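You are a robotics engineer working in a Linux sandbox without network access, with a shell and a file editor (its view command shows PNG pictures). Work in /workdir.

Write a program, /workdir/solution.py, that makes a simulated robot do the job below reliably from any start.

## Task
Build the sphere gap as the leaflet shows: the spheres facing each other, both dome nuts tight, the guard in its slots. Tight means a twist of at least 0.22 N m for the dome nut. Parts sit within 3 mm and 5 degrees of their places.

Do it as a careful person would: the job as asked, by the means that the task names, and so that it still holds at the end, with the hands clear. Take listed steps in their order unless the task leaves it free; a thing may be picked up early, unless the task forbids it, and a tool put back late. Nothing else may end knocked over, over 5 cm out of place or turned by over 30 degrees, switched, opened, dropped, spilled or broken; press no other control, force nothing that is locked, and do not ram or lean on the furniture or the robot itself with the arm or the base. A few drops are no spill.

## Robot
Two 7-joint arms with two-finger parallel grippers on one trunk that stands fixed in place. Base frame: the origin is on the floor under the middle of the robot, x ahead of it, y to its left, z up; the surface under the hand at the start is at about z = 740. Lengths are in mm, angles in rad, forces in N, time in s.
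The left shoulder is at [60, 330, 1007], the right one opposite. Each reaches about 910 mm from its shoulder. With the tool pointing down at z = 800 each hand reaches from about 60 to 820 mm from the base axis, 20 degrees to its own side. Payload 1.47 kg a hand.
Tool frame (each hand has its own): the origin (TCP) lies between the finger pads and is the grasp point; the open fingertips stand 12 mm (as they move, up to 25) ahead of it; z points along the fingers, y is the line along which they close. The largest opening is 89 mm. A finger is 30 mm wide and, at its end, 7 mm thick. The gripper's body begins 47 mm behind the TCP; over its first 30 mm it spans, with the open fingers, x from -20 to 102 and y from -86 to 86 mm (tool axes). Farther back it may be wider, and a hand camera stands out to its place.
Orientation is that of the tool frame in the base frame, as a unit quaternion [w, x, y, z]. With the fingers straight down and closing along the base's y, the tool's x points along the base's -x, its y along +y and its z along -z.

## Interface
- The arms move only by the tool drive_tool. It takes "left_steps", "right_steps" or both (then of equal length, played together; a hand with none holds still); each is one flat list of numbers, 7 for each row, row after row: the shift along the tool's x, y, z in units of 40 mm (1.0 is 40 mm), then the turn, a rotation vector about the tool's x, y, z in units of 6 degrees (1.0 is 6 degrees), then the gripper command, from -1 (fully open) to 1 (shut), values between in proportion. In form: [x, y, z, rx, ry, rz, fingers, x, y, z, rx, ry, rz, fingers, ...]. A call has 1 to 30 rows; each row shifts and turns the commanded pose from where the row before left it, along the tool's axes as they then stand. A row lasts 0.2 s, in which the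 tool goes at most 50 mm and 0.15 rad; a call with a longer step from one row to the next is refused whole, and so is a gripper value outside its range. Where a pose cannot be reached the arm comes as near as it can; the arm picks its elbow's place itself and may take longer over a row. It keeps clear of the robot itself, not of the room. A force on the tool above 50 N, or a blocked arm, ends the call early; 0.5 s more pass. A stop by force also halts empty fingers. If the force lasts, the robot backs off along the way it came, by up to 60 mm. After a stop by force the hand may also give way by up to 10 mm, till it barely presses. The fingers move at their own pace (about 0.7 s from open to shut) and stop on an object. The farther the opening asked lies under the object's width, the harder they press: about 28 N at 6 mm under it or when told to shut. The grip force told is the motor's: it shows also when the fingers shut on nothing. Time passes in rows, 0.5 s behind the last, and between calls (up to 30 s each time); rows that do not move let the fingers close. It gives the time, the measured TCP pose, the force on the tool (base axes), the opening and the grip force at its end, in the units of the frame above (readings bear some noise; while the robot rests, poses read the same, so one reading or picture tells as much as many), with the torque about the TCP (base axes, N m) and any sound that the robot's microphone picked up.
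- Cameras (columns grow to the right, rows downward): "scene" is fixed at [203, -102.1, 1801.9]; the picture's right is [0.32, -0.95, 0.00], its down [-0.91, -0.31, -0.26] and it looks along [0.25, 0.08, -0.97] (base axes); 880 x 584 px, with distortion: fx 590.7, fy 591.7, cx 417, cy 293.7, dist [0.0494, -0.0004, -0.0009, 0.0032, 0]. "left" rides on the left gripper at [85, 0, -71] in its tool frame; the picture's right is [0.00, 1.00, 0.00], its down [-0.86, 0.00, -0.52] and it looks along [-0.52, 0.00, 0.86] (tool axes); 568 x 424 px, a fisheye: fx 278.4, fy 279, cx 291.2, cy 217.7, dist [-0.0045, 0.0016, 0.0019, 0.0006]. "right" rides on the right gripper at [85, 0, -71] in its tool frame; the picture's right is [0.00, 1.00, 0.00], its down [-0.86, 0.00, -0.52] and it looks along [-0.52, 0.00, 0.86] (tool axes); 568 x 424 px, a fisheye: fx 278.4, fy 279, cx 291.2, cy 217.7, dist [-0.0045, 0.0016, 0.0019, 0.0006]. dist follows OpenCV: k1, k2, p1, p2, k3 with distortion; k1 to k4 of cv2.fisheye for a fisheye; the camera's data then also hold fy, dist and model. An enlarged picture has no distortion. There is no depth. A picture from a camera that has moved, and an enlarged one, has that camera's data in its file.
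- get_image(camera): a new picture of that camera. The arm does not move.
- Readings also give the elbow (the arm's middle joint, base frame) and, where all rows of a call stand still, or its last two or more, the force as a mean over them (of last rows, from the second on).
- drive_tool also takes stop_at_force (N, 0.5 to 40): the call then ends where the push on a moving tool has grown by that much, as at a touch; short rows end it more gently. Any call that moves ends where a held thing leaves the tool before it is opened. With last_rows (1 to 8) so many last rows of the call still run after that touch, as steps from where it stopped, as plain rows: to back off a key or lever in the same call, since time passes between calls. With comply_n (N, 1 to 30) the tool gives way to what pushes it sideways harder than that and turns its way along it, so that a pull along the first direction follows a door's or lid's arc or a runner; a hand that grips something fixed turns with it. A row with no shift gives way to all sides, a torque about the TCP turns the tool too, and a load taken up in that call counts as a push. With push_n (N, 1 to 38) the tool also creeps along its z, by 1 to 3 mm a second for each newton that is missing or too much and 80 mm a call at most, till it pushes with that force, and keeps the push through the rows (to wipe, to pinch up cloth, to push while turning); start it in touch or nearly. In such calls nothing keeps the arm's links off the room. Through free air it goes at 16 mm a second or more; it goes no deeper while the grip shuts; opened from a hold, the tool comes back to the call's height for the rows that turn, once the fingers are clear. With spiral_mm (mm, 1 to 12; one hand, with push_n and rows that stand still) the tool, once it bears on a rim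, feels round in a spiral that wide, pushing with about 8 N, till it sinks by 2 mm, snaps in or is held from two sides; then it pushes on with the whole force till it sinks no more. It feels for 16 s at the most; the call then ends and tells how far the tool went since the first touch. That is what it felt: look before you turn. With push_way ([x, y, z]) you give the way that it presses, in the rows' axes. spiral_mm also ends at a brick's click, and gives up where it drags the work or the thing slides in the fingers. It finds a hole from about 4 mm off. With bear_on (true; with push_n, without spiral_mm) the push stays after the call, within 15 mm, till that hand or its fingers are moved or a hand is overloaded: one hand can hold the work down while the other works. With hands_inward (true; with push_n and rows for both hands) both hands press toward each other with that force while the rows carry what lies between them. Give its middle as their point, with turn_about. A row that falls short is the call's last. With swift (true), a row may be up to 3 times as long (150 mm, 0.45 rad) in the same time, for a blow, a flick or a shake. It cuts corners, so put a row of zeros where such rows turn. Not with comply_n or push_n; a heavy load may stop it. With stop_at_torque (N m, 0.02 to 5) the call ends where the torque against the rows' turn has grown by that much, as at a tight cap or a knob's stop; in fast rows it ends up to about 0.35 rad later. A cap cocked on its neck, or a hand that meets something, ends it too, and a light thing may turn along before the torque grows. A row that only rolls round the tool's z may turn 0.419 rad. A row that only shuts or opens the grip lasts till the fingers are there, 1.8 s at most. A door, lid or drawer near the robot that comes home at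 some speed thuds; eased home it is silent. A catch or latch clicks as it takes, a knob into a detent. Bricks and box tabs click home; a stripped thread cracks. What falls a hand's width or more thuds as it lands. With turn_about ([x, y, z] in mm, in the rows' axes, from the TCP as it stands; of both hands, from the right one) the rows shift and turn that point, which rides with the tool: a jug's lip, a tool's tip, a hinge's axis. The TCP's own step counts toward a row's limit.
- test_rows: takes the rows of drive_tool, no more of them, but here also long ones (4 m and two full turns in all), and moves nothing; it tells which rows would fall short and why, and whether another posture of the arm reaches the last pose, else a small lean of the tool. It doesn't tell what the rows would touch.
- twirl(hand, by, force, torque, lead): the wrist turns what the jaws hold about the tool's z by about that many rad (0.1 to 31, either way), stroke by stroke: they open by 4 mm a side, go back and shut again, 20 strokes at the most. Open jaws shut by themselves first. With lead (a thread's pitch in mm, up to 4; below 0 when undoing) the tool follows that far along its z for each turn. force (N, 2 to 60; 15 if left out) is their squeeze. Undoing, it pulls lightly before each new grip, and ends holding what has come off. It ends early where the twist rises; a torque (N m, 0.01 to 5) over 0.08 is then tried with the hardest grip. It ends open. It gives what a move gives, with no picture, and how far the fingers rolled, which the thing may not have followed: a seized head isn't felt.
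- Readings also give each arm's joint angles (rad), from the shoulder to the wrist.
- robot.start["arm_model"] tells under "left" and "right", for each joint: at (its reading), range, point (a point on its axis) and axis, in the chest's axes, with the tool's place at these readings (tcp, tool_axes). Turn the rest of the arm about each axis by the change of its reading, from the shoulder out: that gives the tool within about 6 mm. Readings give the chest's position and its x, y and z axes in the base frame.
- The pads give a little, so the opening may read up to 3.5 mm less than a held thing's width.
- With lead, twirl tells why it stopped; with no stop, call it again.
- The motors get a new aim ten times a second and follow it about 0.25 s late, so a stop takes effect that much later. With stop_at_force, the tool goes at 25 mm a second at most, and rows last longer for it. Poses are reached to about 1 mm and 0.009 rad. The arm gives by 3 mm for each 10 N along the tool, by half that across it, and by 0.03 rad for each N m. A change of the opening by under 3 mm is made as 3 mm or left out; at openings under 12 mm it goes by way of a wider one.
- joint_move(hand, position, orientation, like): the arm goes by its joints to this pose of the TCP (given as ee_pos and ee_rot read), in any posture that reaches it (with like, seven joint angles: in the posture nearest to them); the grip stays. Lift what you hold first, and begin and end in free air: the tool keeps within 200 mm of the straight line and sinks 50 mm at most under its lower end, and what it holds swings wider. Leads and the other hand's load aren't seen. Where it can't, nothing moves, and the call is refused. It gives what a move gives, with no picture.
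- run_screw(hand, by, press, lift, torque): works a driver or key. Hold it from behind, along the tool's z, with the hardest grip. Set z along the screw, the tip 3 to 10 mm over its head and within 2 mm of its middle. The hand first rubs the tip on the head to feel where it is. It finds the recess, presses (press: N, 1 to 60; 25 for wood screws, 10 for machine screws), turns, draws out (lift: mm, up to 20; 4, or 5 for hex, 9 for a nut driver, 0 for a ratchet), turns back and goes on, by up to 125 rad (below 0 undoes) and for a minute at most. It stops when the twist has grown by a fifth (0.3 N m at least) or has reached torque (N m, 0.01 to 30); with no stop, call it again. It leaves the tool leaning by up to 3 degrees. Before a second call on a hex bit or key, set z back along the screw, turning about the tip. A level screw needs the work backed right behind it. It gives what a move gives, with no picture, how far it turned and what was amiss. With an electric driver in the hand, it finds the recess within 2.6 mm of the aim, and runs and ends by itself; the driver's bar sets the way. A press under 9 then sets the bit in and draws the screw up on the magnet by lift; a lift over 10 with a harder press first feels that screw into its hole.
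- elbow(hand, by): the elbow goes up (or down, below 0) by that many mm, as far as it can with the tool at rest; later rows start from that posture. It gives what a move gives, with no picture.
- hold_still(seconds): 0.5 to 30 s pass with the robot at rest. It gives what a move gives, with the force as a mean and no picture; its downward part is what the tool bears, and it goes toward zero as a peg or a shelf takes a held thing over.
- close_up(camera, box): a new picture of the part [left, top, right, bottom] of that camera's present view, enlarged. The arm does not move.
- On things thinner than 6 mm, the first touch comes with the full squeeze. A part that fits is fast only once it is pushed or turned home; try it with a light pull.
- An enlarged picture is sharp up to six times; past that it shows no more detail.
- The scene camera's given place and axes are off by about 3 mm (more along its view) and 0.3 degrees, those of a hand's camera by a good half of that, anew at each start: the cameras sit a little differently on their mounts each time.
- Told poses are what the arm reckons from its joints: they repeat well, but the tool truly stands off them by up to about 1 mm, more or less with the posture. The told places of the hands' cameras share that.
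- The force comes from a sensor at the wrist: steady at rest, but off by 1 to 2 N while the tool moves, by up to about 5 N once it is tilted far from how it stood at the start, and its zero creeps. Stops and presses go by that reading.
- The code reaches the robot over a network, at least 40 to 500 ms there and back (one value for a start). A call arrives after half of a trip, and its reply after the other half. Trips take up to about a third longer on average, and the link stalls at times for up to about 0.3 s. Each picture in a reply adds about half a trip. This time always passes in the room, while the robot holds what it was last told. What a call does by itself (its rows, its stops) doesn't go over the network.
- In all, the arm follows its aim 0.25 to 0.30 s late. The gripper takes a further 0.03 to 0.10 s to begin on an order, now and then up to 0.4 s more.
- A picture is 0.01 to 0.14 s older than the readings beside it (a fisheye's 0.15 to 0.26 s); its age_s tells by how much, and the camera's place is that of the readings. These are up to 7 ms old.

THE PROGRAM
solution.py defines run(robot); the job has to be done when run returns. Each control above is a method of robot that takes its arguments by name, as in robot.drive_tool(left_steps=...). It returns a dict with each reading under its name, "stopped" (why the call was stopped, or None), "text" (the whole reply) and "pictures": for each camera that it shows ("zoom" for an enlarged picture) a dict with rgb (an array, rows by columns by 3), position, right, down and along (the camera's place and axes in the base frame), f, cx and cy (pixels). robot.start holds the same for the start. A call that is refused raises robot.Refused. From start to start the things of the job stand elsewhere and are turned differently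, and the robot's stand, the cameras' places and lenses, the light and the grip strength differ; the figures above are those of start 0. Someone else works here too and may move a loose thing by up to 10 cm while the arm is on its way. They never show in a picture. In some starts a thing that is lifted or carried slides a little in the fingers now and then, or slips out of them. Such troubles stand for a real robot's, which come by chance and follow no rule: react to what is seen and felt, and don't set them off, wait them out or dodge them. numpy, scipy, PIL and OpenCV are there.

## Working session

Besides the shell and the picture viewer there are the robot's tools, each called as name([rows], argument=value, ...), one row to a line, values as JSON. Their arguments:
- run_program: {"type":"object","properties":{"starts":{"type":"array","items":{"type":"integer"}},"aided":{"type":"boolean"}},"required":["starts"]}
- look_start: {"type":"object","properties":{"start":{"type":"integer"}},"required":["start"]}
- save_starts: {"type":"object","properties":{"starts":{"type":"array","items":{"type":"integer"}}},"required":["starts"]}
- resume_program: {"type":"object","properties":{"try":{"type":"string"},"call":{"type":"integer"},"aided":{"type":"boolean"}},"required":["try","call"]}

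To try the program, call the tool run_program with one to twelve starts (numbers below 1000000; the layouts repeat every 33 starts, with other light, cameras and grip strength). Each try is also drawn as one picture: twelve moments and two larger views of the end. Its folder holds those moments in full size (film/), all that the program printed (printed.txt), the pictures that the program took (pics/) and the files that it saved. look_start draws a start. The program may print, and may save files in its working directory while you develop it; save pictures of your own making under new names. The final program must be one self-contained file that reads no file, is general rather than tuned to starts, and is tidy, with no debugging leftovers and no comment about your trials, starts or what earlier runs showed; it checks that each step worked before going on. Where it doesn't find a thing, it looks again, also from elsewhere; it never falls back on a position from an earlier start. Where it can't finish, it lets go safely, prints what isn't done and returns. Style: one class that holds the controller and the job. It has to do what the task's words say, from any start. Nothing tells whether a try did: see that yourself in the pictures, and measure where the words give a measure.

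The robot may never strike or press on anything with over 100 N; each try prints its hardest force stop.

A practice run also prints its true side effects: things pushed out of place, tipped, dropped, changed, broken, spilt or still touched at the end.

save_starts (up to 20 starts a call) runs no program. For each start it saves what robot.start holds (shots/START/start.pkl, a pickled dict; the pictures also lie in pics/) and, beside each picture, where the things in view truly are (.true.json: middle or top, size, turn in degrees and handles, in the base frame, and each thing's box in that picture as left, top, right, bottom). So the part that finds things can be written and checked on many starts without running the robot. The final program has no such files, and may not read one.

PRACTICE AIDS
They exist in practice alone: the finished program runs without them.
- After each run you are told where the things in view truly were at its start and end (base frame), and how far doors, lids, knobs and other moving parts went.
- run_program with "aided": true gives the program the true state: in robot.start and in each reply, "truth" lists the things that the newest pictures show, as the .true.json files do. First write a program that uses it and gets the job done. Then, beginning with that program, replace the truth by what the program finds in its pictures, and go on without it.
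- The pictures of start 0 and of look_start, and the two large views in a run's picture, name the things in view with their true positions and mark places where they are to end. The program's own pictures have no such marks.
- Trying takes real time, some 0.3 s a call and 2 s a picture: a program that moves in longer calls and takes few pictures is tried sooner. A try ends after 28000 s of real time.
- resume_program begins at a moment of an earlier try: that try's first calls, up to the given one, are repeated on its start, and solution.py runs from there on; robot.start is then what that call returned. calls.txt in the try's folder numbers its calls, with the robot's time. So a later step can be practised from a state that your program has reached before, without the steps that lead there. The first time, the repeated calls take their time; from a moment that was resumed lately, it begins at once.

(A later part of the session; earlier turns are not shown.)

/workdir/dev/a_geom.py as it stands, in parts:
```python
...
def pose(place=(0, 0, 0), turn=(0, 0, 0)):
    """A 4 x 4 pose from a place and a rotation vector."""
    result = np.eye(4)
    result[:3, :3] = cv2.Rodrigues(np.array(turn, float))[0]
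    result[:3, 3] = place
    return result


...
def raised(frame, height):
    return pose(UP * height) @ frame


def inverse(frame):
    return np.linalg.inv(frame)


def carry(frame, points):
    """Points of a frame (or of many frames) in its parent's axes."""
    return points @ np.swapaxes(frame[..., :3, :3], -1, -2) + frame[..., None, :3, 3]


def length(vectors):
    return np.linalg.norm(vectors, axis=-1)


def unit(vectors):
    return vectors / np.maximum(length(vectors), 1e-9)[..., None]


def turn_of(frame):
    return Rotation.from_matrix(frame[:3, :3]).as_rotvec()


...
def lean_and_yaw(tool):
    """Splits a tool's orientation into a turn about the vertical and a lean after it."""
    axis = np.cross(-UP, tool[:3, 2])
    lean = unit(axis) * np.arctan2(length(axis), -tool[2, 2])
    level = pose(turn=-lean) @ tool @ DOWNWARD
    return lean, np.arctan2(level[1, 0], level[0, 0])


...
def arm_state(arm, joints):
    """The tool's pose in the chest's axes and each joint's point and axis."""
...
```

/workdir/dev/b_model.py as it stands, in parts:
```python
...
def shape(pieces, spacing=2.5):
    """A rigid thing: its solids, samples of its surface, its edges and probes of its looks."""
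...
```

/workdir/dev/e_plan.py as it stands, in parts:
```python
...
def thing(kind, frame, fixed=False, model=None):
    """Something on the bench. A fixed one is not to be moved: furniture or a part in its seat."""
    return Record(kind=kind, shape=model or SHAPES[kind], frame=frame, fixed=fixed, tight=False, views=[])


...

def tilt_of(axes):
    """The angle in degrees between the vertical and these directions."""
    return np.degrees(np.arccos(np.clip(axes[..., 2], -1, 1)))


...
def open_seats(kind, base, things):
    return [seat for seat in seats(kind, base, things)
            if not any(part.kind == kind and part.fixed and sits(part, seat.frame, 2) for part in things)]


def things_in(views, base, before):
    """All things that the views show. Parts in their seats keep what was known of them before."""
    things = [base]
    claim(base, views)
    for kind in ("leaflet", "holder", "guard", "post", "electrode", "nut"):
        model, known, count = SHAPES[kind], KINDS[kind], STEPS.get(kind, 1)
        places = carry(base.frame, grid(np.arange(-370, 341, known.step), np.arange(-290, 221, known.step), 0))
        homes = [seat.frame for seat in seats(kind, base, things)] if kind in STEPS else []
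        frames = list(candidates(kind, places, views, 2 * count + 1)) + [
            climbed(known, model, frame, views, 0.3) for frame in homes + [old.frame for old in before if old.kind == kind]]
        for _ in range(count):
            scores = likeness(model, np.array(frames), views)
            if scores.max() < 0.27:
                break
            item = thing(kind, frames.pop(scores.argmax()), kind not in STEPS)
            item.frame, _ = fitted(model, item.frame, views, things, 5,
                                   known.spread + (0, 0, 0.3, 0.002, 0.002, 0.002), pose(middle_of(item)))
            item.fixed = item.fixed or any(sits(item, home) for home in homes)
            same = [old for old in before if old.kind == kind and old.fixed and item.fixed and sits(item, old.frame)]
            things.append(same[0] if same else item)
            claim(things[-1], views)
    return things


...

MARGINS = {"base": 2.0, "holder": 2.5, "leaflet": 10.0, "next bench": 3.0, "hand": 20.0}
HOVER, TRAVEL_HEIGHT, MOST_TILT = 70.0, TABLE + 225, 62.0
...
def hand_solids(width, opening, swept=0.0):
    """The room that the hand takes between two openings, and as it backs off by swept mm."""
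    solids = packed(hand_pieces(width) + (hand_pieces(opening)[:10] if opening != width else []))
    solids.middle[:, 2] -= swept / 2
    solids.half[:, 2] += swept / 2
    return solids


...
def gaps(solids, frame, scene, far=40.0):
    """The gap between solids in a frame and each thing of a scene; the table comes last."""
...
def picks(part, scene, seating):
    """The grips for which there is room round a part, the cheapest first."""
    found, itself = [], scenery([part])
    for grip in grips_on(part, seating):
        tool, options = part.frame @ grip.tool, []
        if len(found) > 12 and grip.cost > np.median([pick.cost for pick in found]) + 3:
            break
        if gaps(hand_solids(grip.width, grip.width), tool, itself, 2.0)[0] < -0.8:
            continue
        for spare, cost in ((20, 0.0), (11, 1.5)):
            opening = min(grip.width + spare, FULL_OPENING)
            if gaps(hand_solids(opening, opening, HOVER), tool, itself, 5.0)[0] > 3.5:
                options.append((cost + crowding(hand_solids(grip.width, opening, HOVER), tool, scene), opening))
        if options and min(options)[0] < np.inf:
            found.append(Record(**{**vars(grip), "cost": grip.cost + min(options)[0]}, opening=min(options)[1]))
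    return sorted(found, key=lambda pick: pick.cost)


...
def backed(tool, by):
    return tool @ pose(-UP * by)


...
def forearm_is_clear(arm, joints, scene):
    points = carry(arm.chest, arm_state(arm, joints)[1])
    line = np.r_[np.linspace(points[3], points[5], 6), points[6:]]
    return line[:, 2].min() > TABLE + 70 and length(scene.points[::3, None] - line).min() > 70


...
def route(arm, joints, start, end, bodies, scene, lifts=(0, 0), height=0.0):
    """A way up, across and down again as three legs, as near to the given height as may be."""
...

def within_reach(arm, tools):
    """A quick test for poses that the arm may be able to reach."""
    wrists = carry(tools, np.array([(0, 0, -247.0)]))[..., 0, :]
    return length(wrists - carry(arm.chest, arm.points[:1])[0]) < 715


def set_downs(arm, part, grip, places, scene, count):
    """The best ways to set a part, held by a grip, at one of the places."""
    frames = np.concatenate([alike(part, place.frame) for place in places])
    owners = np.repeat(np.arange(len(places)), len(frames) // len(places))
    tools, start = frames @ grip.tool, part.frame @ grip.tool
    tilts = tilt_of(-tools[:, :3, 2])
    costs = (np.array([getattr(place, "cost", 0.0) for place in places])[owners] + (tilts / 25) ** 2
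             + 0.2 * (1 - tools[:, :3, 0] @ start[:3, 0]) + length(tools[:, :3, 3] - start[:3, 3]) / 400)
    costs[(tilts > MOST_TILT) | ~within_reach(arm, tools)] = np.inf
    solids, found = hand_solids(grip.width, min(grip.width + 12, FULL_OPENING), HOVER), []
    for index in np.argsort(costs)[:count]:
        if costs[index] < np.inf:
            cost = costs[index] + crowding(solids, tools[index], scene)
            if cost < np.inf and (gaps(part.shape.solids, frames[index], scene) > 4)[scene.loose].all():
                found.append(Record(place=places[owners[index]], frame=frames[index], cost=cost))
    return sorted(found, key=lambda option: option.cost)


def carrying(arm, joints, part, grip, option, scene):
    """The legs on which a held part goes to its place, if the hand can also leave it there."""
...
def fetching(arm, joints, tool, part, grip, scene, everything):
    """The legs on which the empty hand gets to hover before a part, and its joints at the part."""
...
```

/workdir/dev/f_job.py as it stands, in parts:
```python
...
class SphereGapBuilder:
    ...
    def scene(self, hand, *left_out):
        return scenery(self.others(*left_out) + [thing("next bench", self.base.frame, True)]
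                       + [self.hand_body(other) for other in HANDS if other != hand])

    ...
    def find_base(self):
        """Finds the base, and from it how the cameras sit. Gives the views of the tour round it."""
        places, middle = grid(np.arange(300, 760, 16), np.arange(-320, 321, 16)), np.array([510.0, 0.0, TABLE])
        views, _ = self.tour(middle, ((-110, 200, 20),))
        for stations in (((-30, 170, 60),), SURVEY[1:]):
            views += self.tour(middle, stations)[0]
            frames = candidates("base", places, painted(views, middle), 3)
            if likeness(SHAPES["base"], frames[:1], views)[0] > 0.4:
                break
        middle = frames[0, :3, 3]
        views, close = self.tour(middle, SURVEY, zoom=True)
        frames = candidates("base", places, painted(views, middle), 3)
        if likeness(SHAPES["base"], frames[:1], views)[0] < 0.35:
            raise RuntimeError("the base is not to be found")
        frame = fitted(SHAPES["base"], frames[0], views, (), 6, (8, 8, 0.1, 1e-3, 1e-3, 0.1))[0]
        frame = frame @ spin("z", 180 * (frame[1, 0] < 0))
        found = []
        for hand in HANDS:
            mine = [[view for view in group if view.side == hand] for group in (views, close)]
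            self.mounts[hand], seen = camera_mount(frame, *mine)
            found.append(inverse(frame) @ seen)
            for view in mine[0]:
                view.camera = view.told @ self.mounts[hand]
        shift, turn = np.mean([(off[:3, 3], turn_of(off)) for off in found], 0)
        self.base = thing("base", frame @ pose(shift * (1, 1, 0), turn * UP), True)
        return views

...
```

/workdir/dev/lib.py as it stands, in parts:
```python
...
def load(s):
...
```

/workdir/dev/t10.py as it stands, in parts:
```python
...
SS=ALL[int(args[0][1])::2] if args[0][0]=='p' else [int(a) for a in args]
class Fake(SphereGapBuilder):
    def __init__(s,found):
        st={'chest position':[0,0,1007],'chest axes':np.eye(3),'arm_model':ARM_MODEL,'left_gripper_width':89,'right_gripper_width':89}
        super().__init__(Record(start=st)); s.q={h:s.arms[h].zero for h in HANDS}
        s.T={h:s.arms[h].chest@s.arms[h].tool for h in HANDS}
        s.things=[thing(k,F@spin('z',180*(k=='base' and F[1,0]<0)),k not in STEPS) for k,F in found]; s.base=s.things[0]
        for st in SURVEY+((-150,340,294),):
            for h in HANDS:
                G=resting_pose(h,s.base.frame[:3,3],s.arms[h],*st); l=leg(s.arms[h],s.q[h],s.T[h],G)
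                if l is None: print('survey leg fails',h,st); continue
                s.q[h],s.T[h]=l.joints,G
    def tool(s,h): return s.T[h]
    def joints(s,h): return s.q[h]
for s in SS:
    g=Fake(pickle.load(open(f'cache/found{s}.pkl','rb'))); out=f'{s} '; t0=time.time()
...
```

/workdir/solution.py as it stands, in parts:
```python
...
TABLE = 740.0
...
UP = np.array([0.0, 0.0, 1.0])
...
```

```bash
kill -- -$(cat /tmp/bash_jobs.1000/16b47fc841db/pid); cd /workdir/dev && cat > t11.py <<'EOF'
import sys; sys.argv=['x','101']
src=open('t10.py').read(); exec(src[:src.index('for s in SS:')])
g=Fake(pickle.load(open('cache/found101.pkl','rb')))
part=[t for t in g.things if t.kind=='post'][0]; places=open_seats('post',g.base,g.things); print(part.frame,[p.frame[:3,3] for p in places])
h='left'; arm=g.arms[h]; sc=g.scene(h,part); t0=time.time(); P=picks(part,sc,True); print([(round(p.cost,1),p.width,p.opening) for p in P],time.time()-t0)
O=set_downs(arm,part,P[0],places,sc,8); print([o.cost for o in O],time.time()-t0)
legs,q=fetching(arm,g.joints(h),g.tool(h),part,P[0],sc,g.scene(h)); print(legs and [l.end[:3,3] for l in legs],q,time.time()-t0)
print(gaps(hand_solids(24.,36.,HOVER),places[0].frame@P[0].tool,sc),sc.margins)
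if q is not None and O: print(carrying(arm,q,part,P[0],O[0],sc) is not None,time.time()-t0)
EOF
timeout 100 python3 t11.py
```

```text
[[  0.95   0.31   0.01 582.64]
 [ -0.31   0.95  -0.01 101.1 ]
 [ -0.01   0.01   1.   738.61]
 [  0.     0.     0.     1.  ]] [array([489.91,  64.75, 753.66]), array([489.83, -85.25, 753.73])]
[(np.float64(1.3), 24.0, 44.0), (np.float64(1.6), 24.0, 44.0), (np.float64(1.7), 24.0, 44.0), (np.float64(2.8), 52.0, 72.0), (np.float64(2.8), 52.0, 72.0), (np.float64(3.2), 52.0, 72.0), (np.float64(3.2), 52.0, 72.0), (np.float64(3.5), 52.0, 72.0), (np.float64(3.5), 52.0, 72.0), (np.float64(4.3), 52.0, 72.0), (np.float64(4.3), 52.0, 72.0), (np.float64(4.6), 52.0, 72.0), (np.float64(4.6), 52.0, 72.0)] 0.10312533378601074
[np.float64(1.7251177827332262), np.float64(1.8485114751991947), np.float64(1.9912531586230804), np.float64(2.1146468510890486)] 0.11595988273620605
None None 0.16397356986999512
[ 40.    40.    40.    40.    40.    40.    40.    40.    40.    40.    40.   104.61] [ 2.  10.   2.5  4.   4.   4.   4.   4.   4.   3.  20.   1.5]
```

```bash
cd /workdir/dev && cat >> t11.py <<'EOF'
for p in P[:4]:
    G=part.frame@p.tool; print(np.degrees(lean_and_yaw(G)[1]),tilt_of(-G[:3,2]),G[:3,3],gaps(hand_solids(24.,44.,HOVER),G,sc))
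    l=leg(arm,g.joints(h),g.tool(h),backed(G,HOVER)); print(l and l.joints)
    b=[(hand_solids(44.,89.),np.eye(4))]; r=route(arm,g.joints(h),g.tool(h),backed(G,HOVER),b,g.scene(h),height=TRAVEL_HEIGHT); print(r and r[-1].joints)
    if r: print(forearm_is_clear(arm,r[-1].joints,sc),carry(arm.chest,arm_state(arm,r[-1].joints)[1]))
print(g.joints(h),g.tool(h))
EOF
timeout 100 python3 t11.py | tail -n +9
```

```text
-18.005624898835414 0.9719250811197061 [583.75  99.47 854.89] [40.   40.   40.   40.   40.   40.   40.   40.   40.   40.   40.   89.18]
None
None
161.9943751011646 0.9719250811197061 [583.75  99.47 854.89] [40.   31.15 40.   40.   40.   40.   40.   40.   40.   40.   40.   89.18]
[ 0.72  0.41 -0.36  1.65  0.15  1.12  0.01]
[ 0.73  0.41 -0.37  1.65  0.15  1.13  0.  ]
True [[  60.    330.   1007.  ]
 [  60.    330.   1007.  ]
 [ 147.08  251.92 1275.7 ]
 [ 193.28  236.31 1256.16]
 [ 513.74  119.41 1172.92]
 [ 513.74  119.41 1172.92]
 [ 584.98   97.04 1074.93]]
-17.92759144955145 15.781544741961602 [588.13  98.06 854.22] [40.   40.   40.   40.   40.   40.   40.   40.   40.   40.   40.   85.33]
None
None
71.9943751011646 0.9719250811197061 [583.71  99.53 850.69] [40.   40.   40.   40.   40.   40.   40.   40.   40.   40.   40.   84.97]
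[ 0.84  0.44 -0.51  1.65  0.22  1.12 -1.61]
[ 0.86  0.44 -0.54  1.65  0.23  1.13 -1.62]
True [[  60.    330.   1007.  ]
 [  60.    330.   1007.  ]
 [ 141.49  234.93 1271.95]
 [ 188.43  221.39 1252.63]
 [ 512.58  115.71 1168.66]
 [ 512.58  115.71 1168.66]
 [ 584.98   97.19 1070.73]]
[ 0.37 -0.71 -0.25  2.32 -0.16  1.52  2.18] [[  -0.41    0.91    0.    339.9 ]
 [   0.91    0.41    0.    329.74]
 [   0.      0.     -1.   1075.  ]
 [   0.      0.      0.      1.  ]]
```

```bash
cd /workdir/dev && python3 - <<'EOF'
e=open('e_plan.py').read()
e=e.replace("itself, 2.0)[0] < -0.8","itself, 2.0)[0] < -1.5").replace('"hand": 20.0','"hand": 10.0')
old=e[e.index("def within_reach("):e.index("def set_downs(")]
new='''def within_reach(arm, tools):
    """A quick test: not too far out, and the camera not turned right at the shoulder."""
    ways = carry(tools, np.array([(0, 0, -247.0)]))[..., 0, :] - carry(arm.chest, arm.points[:1])[0]
    return (length(ways) < 715) & ((unit(ways * (1, 1, 0)) * tools[..., :3, 0]).sum(-1) > -0.96)


'''
e=e.replace(old,new)
e=e.replace('''def tilt_of(''','''def grounded(item):
    """Lifts a thing that was placed too low on to the table."""
    item.frame = raised(item.frame, max(TABLE - carry(item.frame, item.shape.cloud)[:, 2].min(), 0))


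def tilt_of(''')
e=e.replace('''            item.fixed = item.fixed or''','''            grounded(item)
            item.fixed = item.fixed or''')
open('e_plan.py','w').write(e)
f=open('f_job.py').read()
f=f.replace('''        self.base = thing("base", frame @ pose(shift * (1, 1, 0), turn * UP), True)
''','''        frame = frame @ pose(shift, turn)
        self.base = thing("base", pose((*frame[:2, 3], TABLE), turn_of(frame) * UP), True)
''')
open('f_job.py','w').write(f)
t=open('t10.py').read()
t=t.replace("; s.base=s.things[0]\n","; s.base=s.things[0]\n        for t in s.things: grounded(t)\n")
open('t10.py','w').write(t)
EOF
cat >> t11.py <<'EOF'
print('---')
p=P[0]; legs,q=fetching(arm,g.joints(h),g.tool(h),part,p,sc,g.scene(h))
for o in set_downs(arm,part,p,places,sc,8):
    a,b=part.frame@p.tool,o.frame@p.tool; print(b[:3,3],np.degrees(lean_and_yaw(b)[1]))
    bodies = [(hand_solids(p.width, p.width), np.eye(4)), (part.shape.solids, inverse(p.tool))]
    t0=time.time(); r=route(arm,q,a,b,bodies,sc,(25,40)); print(r and [l.end[2,3] for l in r],time.time()-t0)
    for h_ in (0,2,5,10,15,20,30): print(h_,gaps(part.shape.solids,raised(o.frame,h_),sc)[[0,-1]],end=' ')
    print()
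EOF
timeout 100 python3 t11.py | sed -n '/---/,$p'
```

```text
---
[489.68  64.8  872.43] -90.03162764179379Traceback (most recent call last):
  File "/workdir/dev/t11.py", line 21, in <module>
    t0=time.time(); r=route(arm,q,a,b,bodies,sc,(25,40)); print(r and [l.end[2,3] for l in r],time.time()-t0)
                      ~~~~~^^^^^^^^^^^^^^^^^^^^^^^^^^^^^
  File "/workdir/dev/e_plan.py", line 268, in route
    legs.append(legs[-1] and leg(arm, legs[-1].joints, legs[-1].end, corner))
                             ~~~^^^^^^^^^^^^^^^^^^^^^^^^^^^^^^^^^^^^^^^^^^^^
  File "/workdir/dev/e_plan.py", line 232, in leg
    reached, room = follow(arm, joints, path[::-3][::-1])
                    ~~~~~~^^^^^^^^^^^^^^^^^^^^^^^^^^^^^^^
  File "/workdir/dev/a_geom.py", line 107, in follow
    tool, points, axes = arm_state(arm, joints)
                         ~~~~~~~~~^^^^^^^^^^^^^
  File "/workdir/dev/a_geom.py", line 93, in arm_state
    for point, axis, angle in zip(arm.points, arm.axes, joints - arm.zero):
                                                        ~~~~~~~^~~~~~~~~~
TypeError: unsupported operand type(s) for -: 'NoneType' and 'float'
```

```bash
cd /workdir; ls; ls dev; wc -l dev/[a-z]_*.py
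```

```text
dev
lst.py
pics
runs
shots
solution.py
start0
a_geom.py
b_model.py
c_see.py
cache
col.npy
col.py
d_find.py
dims.py
dimstate.pkl
e1.py
e2.py
e3.py
e_plan.py
f_job.py
init.pkl
lib.py
meas.py
mont.py
o0.txt
o1.txt
par.sh
ref.pkl
t1.py
t10.py
t11.py
t2.py
t3.py
t4.py
t5.py
t6.py
t7.py
t8.py
t9.py
vs.py
x1.py
x2.py
x3.py
x4.py
x5.py
x6.py
x7.py
xarm.py
xb.sh
xc.py
xlib.py
  116 dev/a_geom.py
  217 dev/b_model.py
  176 dev/c_see.py
  176 dev/d_find.py
  325 dev/e_plan.py
  529 dev/f_job.py
 1539 total
```

```bash
cd /workdir/dev; cat a_geom.py b_model.py
```

```text
"""Builds the sphere gap: two posts, two electrodes, two dome nuts and the guard."""
from functools import lru_cache
from itertools import product
from types import SimpleNamespace as Record

import cv2
import numpy as np
from scipy.spatial import cKDTree
from scipy.spatial.transform import Rotation

TABLE = 740.0
HANDS = {"left": 1, "right": -1}
FULL_OPENING = 89.0
UP = np.array([0.0, 0.0, 1.0])
DOWNWARD = np.diag([-1.0, 1.0, -1.0, 1.0])
CAMERA_PLACE = np.array([85.0, 0.0, -71.0])


# ---------------------------------------------------------------- poses

def pose(place=(0, 0, 0), turn=(0, 0, 0)):
    """A 4 x 4 pose from a place and a rotation vector."""
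    result = np.eye(4)
    result[:3, :3] = cv2.Rodrigues(np.array(turn, float))[0]
    result[:3, 3] = place
    return result


def poses(places, turns):
    """Many poses at once."""
    places, turns = np.broadcast_arrays(np.array(places, float), np.array(turns, float))
    result = np.tile(np.eye(4), (len(places), 1, 1))
    result[:, :3, :3] = Rotation.from_rotvec(turns.copy()).as_matrix()
    result[:, :3, 3] = places
    return result


def spin(axis, degrees):
    return pose(turn=np.eye(3)["xyz".index(axis)] * np.radians(degrees))


def raised(frame, height):
    return pose(UP * height) @ frame


def inverse(frame):
    return np.linalg.inv(frame)


def carry(frame, points):
    """Points of a frame (or of many frames) in its parent's axes."""
    return points @ np.swapaxes(frame[..., :3, :3], -1, -2) + frame[..., None, :3, 3]


def length(vectors):
    return np.linalg.norm(vectors, axis=-1)


def unit(vectors):
    return vectors / np.maximum(length(vectors), 1e-9)[..., None]


def turn_of(frame):
    return Rotation.from_matrix(frame[:3, :3]).as_rotvec()


def wrapped(angle):
    return (angle + np.pi) % (2 * np.pi) - np.pi


def lean_and_yaw(tool):
    """Splits a tool's orientation into a turn about the vertical and a lean after it."""
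    axis = np.cross(-UP, tool[:3, 2])
    lean = unit(axis) * np.arctan2(length(axis), -tool[2, 2])
    level = pose(turn=-lean) @ tool @ DOWNWARD
    return lean, np.arctan2(level[1, 0], level[0, 0])


def between(start, end, shares, laps=0):
    """Tool poses on the straight way from start to end, with whole extra laps of yaw."""
    (lean0, yaw0), (lean1, yaw1) = lean_and_yaw(start), lean_and_yaw(end)
    shares = np.asarray(shares, float)[:, None]
    yaws = yaw0 + shares * (wrapped(yaw1 - yaw0) + 2 * np.pi * laps)
    places = start[:3, 3] + shares * (end[:3, 3] - start[:3, 3])
    return poses(places, lean0 + shares * (lean1 - lean0)) @ poses((0, 0, 0), yaws * UP) @ DOWNWARD


# ---------------------------------------------------------------- the arm

def arm_state(arm, joints):
    """The tool's pose in the chest's axes and each joint's point and axis."""
    frame, points, axes = np.eye(4), [], []
    for point, axis, angle in zip(arm.points, arm.axes, joints - arm.zero):
        points.append(frame[:3, :3] @ point + frame[:3, 3])
        axes.append(frame[:3, :3] @ axis)
        step = pose(turn=axis * angle)
        step[:3, 3] = point - step[:3, :3] @ point
        frame = frame @ step
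    return frame @ arm.tool, np.array(points), np.array(axes)


def follow(arm, joints, path):
    """The joint angles along a path of tool poses, and the least room left to a joint's end."""
    room = np.inf
    for target in inverse(arm.chest) @ path:
        for _ in range(8):
            tool, points, axes = arm_state(arm, joints)
            miss = np.r_[(target[:3, 3] - tool[:3, 3]) / 300, turn_of(target @ inverse(tool))]
            if length(miss) < 0.01:
                break
            gain = np.c_[np.cross(axes, tool[:3, 3] - points) / 300, axes].T
            joints = joints + gain.T @ np.linalg.solve(gain @ gain.T + 0.003 * np.eye(6), miss)
        else:
            return joints, -np.inf
        room = min(room, (joints - arm.range[:, 0]).min(), (arm.range[:, 1] - joints).min())
    return joints, room


# ---------------------------------------------------------------- shapes

SIDES = unit(np.array([side for side in np.mgrid[-2:3, -2:3, -2:3].reshape(3, -1).T
                       if np.abs(side).max() == 2], np.float32))


def block(paint, x, y, z, role="solid"):
    """A box between the given limits. Roles: solid, clear (see-through), mark (only its rim
    shows) and bulk (takes room, shows no edge)."""
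    limits = np.array([(-side, side) if np.isscalar(side) else side for side in (x, y, z)], float)
    return Record(paint=paint, role=role, middle=limits.mean(1), half=np.ptp(limits, axis=1) / 2,
                  round=np.zeros(3, bool))


def drum(paint, radius, z, x=0.0, y=0.0, role="solid"):
    piece = block(paint, (x - radius, x + radius), (y - radius, y + radius), z, role)
    piece.round[:2] = True
    return piece


def ball(paint, radius, z):
    piece = drum(paint, radius, z)
    piece.round[:] = True
    return piece


def packed(pieces):
    return Record(**{key: np.array([getattr(piece, key) for piece in pieces]).reshape(-1, 3)
                     for key in ("middle", "half", "round")})


def distance(solids, points):
    """How far points lie outside a set of solids."""
    offsets = np.abs(points[..., None, :] - solids.middle)
    beyond = np.where(solids.round, -1e3, offsets - solids.half)
    radial = (length(offsets / solids.half * solids.round) - 1) * solids.half[:, 0]
    beyond[..., 0] = np.where(solids.round[:, 0], radial, beyond[..., 0])
    return (length(np.maximum(beyond, 0)) + np.minimum(beyond.max(-1), 0)).min(-1)


def hidden(solids, points, eye, grow=-0.4):
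    """Which points the solids hide from the eye."""
    half = np.maximum(solids.half + grow, 0.05)
    start = (points[:, None] - solids.middle) / half
    way = (eye - points)[:, None] / half + 1e-9
    ends = np.stack([(-1 - start) / way, (1 - start) / way])
    near, far = ends.min(0).max(-1), ends.max(0).min(-1)
    a = (way * way * solids.round).sum(-1) + 1e-12
    b = (start * way * solids.round).sum(-1) / a
    root = b * b - ((start * start * solids.round).sum(-1) - 1) / a
    span = np.sqrt(np.maximum(root, 0))
    return ((np.maximum(near, np.maximum(-b - span, 0)) < np.minimum(far, np.minimum(span - b, 1)))
            & (root > 0)).any(1)


def subdivided(line, scale, spacing):
    steps = np.ceil(length(np.diff(line, axis=0) * scale) / spacing).astype(int)
    return np.concatenate([np.linspace(a, b, n, endpoint=False)
                           for a, b, n in zip(line, line[1:], steps)] + [line[-1:]])


def facets(piece, spacing):
    """A piece's surface as small facets (place, normal, area) and the edges between them
    (place, direction, the normals at both sides, length)."""
    if piece.round[0]:
        angles = np.linspace(0, 2 * np.pi, 4 * int(4 + piece.half[0] / 2) + 1)
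        ring = np.c_[np.cos(angles), np.sin(angles)]
    else:
        corners = np.array([(1, 1), (-1, 1), (-1, -1), (1, -1), (1, 1)], float)
        ring = subdivided(corners, piece.half[:2], spacing)
    if piece.round[2]:
        angles = np.linspace(0.01, np.pi - 0.01, 29)
        side = np.c_[np.sin(angles), -np.cos(angles)]
    else:
        corners = np.array([(0.01, -1), (1, -1), (1, 1), (0.01, 1)])
        side = subdivided(corners, (piece.half[:2].max(), piece.half[2]), spacing)
    grid = np.dstack([side[:, None, :1] * ring, np.tile(side[:, 1:], len(ring))])
    grid = grid * piece.half + piece.middle
    normals = np.cross(grid[:-1, 1:] - grid[1:, :-1], grid[1:, 1:] - grid[:-1, :-1])
    middles = (grid[:-1, :-1] + grid[1:, 1:] + grid[:-1, 1:] + grid[1:, :-1]) / 4
    faces = np.dstack([middles, unit(normals), length(normals) / 2]).reshape(-1, 7)
    normals = unit(normals)
    edges = np.concatenate([
        np.dstack([(a + b) / 2, unit(b - a), one, other, length(b - a)]).reshape(-1, 13)
        for a, b, one, other in (
            (grid[1:-1, :-1], grid[1:-1, 1:], normals[:-1], normals[1:]),
            (grid[:-1, :-1], grid[1:, :-1], np.roll(normals, 1, axis=1), normals))])
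    return faces, edges[(edges[:, 6:9] * edges[:, 9:12]).sum(1) < 0.9999]


def seen_edges(model, eye):
    """The edges of a thing that face an eye in its frame, with the directions across them."""
    rays = unit(eye - model.edges)
    facing = np.einsum("nsk,nk->ns", model.sides, rays) > 0
    rim = facing[:, 0] != facing[:, 1]
    index = np.flatnonzero(rim | (model.sharp & facing[:, 0]))
    index = index[~hidden(model.opaque, model.edges[index] + UP * 2.5 * model.through[index, None], eye)]
    outward, rays, sharp = model.sides[index].sum(1), rays[index], model.sharp[index]
    across = np.cross(np.where(sharp[:, None], model.along[index], np.cross(outward, rays)), rays)
    return Record(places=model.edges[index], rim=rim[index], index=index,
                  weights=model.weights[index] * np.where(sharp, length(across), 0.8),
                  across=unit(across) * np.where((across * outward).sum(1) < 0, -1, 1)[:, None])


def probes(model, faces, edges, spacing):
    """Places where each paint should show and, just outside the outline, where it should not,
    with the weight that each has from each side; and a sample of the edges seen from each side."""
    chance, paints = np.random.default_rng(0), np.unique(faces[:, 7])
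    inner, outer = (np.concatenate([
        chance.choice(rows[rows[:, column] == paint], count // len(paints))
        for paint in paints]) for rows, column, count in ((faces, 7, 300), (edges, 13, 180)))
    halo = outer[:, :3] + 2 * spacing * unit(outer[:, 6:9] + outer[:, 9:12])
    weights, rims = [], []
    for side in SIDES:
        seen = ~hidden(model.opaque, inner[:, :3] + 0.5 * inner[:, 3:6], 1e4 * side)
        clear = ~hidden(model.solids, halo - 1e3 * side, 1e4 * side, spacing / 2)
        weights.append(np.r_[seen * np.maximum(inner[:, 3:6] @ side, 0), -0.4 * clear])
        line = seen_edges(model, 1e4 * side)
        of_paint = edges[line.index, 13].astype(int)
        running = np.cumsum(line.weights / np.bincount(of_paint, line.weights)[of_paint] ** 0.7)
        chosen = np.searchsorted(running, running[-1] * np.arange(0.5, 80) / 80)
        rims.append(np.r_[line.places[chosen], (line.places + line.across)[chosen]])
    return Record(places=np.r_[inner[:, :3], halo].astype(np.float32), weights=np.float32(weights),
                  paints=np.r_[inner[:, 7], outer[:, 13]].astype(int), rims=np.float32(rims))


def shape(pieces, spacing=2.5):
    """A rigid thing: its solids, samples of its surface, its edges and probes of its looks."""
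    solids = packed([piece for piece in pieces if piece.role != "mark"])
    opaque = packed([piece for piece in pieces if piece.role in ("solid", "bulk")])
    faces, edges = [], []
    for number, piece in enumerate(pieces):
        skin, rims = facets(piece, spacing)
        paint = list(PAINTS).index(piece.paint)
        if piece.role == "mark":
            rims = rims[rims[:, 2] > piece.middle[2] + piece.half[2] - 1e-6]
            rims[:, 6:12] = np.r_[UP, UP]
        else:
            skin = skin[distance(solids, skin[:, :3] + 0.3 * skin[:, 3:6]) > 0]
            faces.append(np.c_[skin, np.full((len(skin), 2), (paint, number))])
            rims = rims[distance(solids, rims[:, :3] + 0.2 * (rims[:, 6:9] + rims[:, 9:12])) > 0.05]
        if piece.role != "bulk":
            edges.append(np.c_[rims, np.full((len(rims), 2), (paint, piece.role == "mark"))])
    faces, edges = np.concatenate(faces), np.concatenate(edges)
    cells = np.round(np.c_[faces[:, :3] / (1.4 * spacing), 0.6 * faces[:, 3:6]])
    faces = faces[np.unique(cells, axis=0, return_index=True)[1]]
    sharp = ((edges[:, 6:9] * edges[:, 9:12]).sum(1) < 0.5) | (edges[:, 14] > 0)
    low, high = faces[:, :3].min(0), faces[:, :3].max(0)
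    model = Record(solids=solids, opaque=opaque, middle=(low + high) / 2, half=(high - low) / 2,
                   skin=faces[:, :3], paints=faces[:, 7].astype(int), parts=faces[:, 8].astype(int),
                   edges=edges[:, :3], along=edges[:, 3:6], sides=edges[:, 6:12].reshape(-1, 2, 3),
                   weights=edges[:, 12], sharp=sharp, through=edges[:, 14] > 0)
    model.probes = probes(model, faces, edges, spacing)
    cloud = np.r_[model.edges[sharp], model.skin]
    model.cloud = cloud[np.unique(np.round(cloud / (1.7 * spacing)), axis=0, return_index=True)[1]]
    return model


# ---------------------------------------------------------------- the kit, in mm

# Beside the table's grey: lightness and its spread, the two tints, their spread along and across.
PAINTS = {
    "table": (0.0, 0.25, 0.0, 0.0, 0.025, 0.025),
    "brass": (0.0, 0.5, 0.33, 0.8, 0.3, 0.06),
    "yellow": (0.4, 0.25, 0.19, 0.33, 0.2, 0.04),
    "copper": (0.1, 0.45, 0.56, 0.41, 0.17, 0.04),
    "wood": (0.1, 0.3, 0.41, 0.47, 0.09, 0.025),
    "plate": (-0.35, 0.25, 0.45, 0.18, 0.13, 0.025),
    "glaze": (-0.2, 0.4, 0.3, 0.08, 0.16, 0.03),
    "steel": (0.35, 0.45, 0.06, 0.04, 0.05, 0.025),
    "black": (-0.55, 0.3, 0.06, 0.03, 0.04, 0.025),
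    "paper": (0.35, 0.35, 0.1, 0.11, 0.03, 0.02),
    "glass": (0.45, 0.22, -0.04, 0.015, 0.05, 0.03),
}
SOCKET_X, SOCKET_TOP, SLOT_Y, SLOT_TOP = 75.0, 33.2, 32.0, 23.0

SHAPES = {
    "base": shape(
        [block("plate", 120, 54, (0, 14))]
        + [piece for side in (1, -1) for piece in (
            drum("steel", 20, (14, SOCKET_TOP), side * SOCKET_X),
            block("black", side * SOCKET_X + np.array([-8.25, 8.25]), 8.25, (20, SOCKET_TOP), "mark"),
            block("steel", 45, side * SLOT_Y + np.array([-6.8, 6.8]), (14, SLOT_TOP)),
            drum("steel", 5.5, (14, 15.3), side * 109.5, 44),
            drum("steel", 5.5, (14, 15.3), side * 109.5, -44))]),
    "post": shape(
        [block("steel", 8, 8, (0, 18)), drum("steel", 18, (18, 27)),
         drum("glaze", 13, (27, 92.6), role="bulk"), block("brass", 26, 12, (92.6, 104.3)),
         drum("brass", 10, (104.3, 124), role="bulk")]
        + [drum("glaze", 18.8, (29.2 + 13 * shed, 30.4 + 13 * shed)) for shed in range(5)], 2),
    "electrode": shape(
        [drum("black", 11.8, (-60.8, -29)), drum("steel", 4.8, (-29, 27)),
         drum("steel", 7, (27, 32)), ball("copper", 19.85, (30.1, 69.8))], 2),
    "nut": shape([drum("brass", 16.7, (0.4, 13)), ball("brass", 16, (3.6, 23.8)),
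                  drum("glaze", 10, (0, 1))], 2),
    "guard": shape(
        [block("glass", 40, 34, (144.5, 148), "clear"), drum("black", 11, (148, 167.7))]
        + [piece for side in (1, -1) for piece in (
            block("glass", 40, side * SLOT_Y + np.array([-2, 2]), (0, 144.5), "clear"),
            block("yellow", 40.2, side * SLOT_Y + np.array([-2.2, 2.2]), (20.4, 28)))], 3),
    "holder": shape(
        [block("wood", 55, 105, (0, 10))]
        + [piece for x in (32, -32) for piece in (
            drum("wood", 21, (10, 32), x, 70), drum("black", 11.5, (20, 32), x, 70, "mark"))]
        + [piece for y in (-74.5, -4.5) for piece in (
            block("wood", 26, (y - 12.5, y + 12.5), (10, 32)),
            block("wood", 12.5, (y - 12.5, y - 6.5), (32, 40)),
            block("wood", 12.5, (y + 6.5, y + 12.5), (32, 40)))], 3),
    "leaflet": shape([block("paper", 210, (0, 3), (0, 304))], 6),
    "next bench": shape([block("table", (-640, -372), (-300, 220), (0, 110))], 12),
    "open fingers": shape(
        [piece for side in (1, -1) for piece in (
            block("black", 14.6, side * 48.5 + np.array([-4.0, 4.0]), (-25, 11.1)),
            block("black", 15, side * 48.5 + np.array([-4.5, 4.5]), (-26, -16), "bulk"))], 1.5),
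}
```

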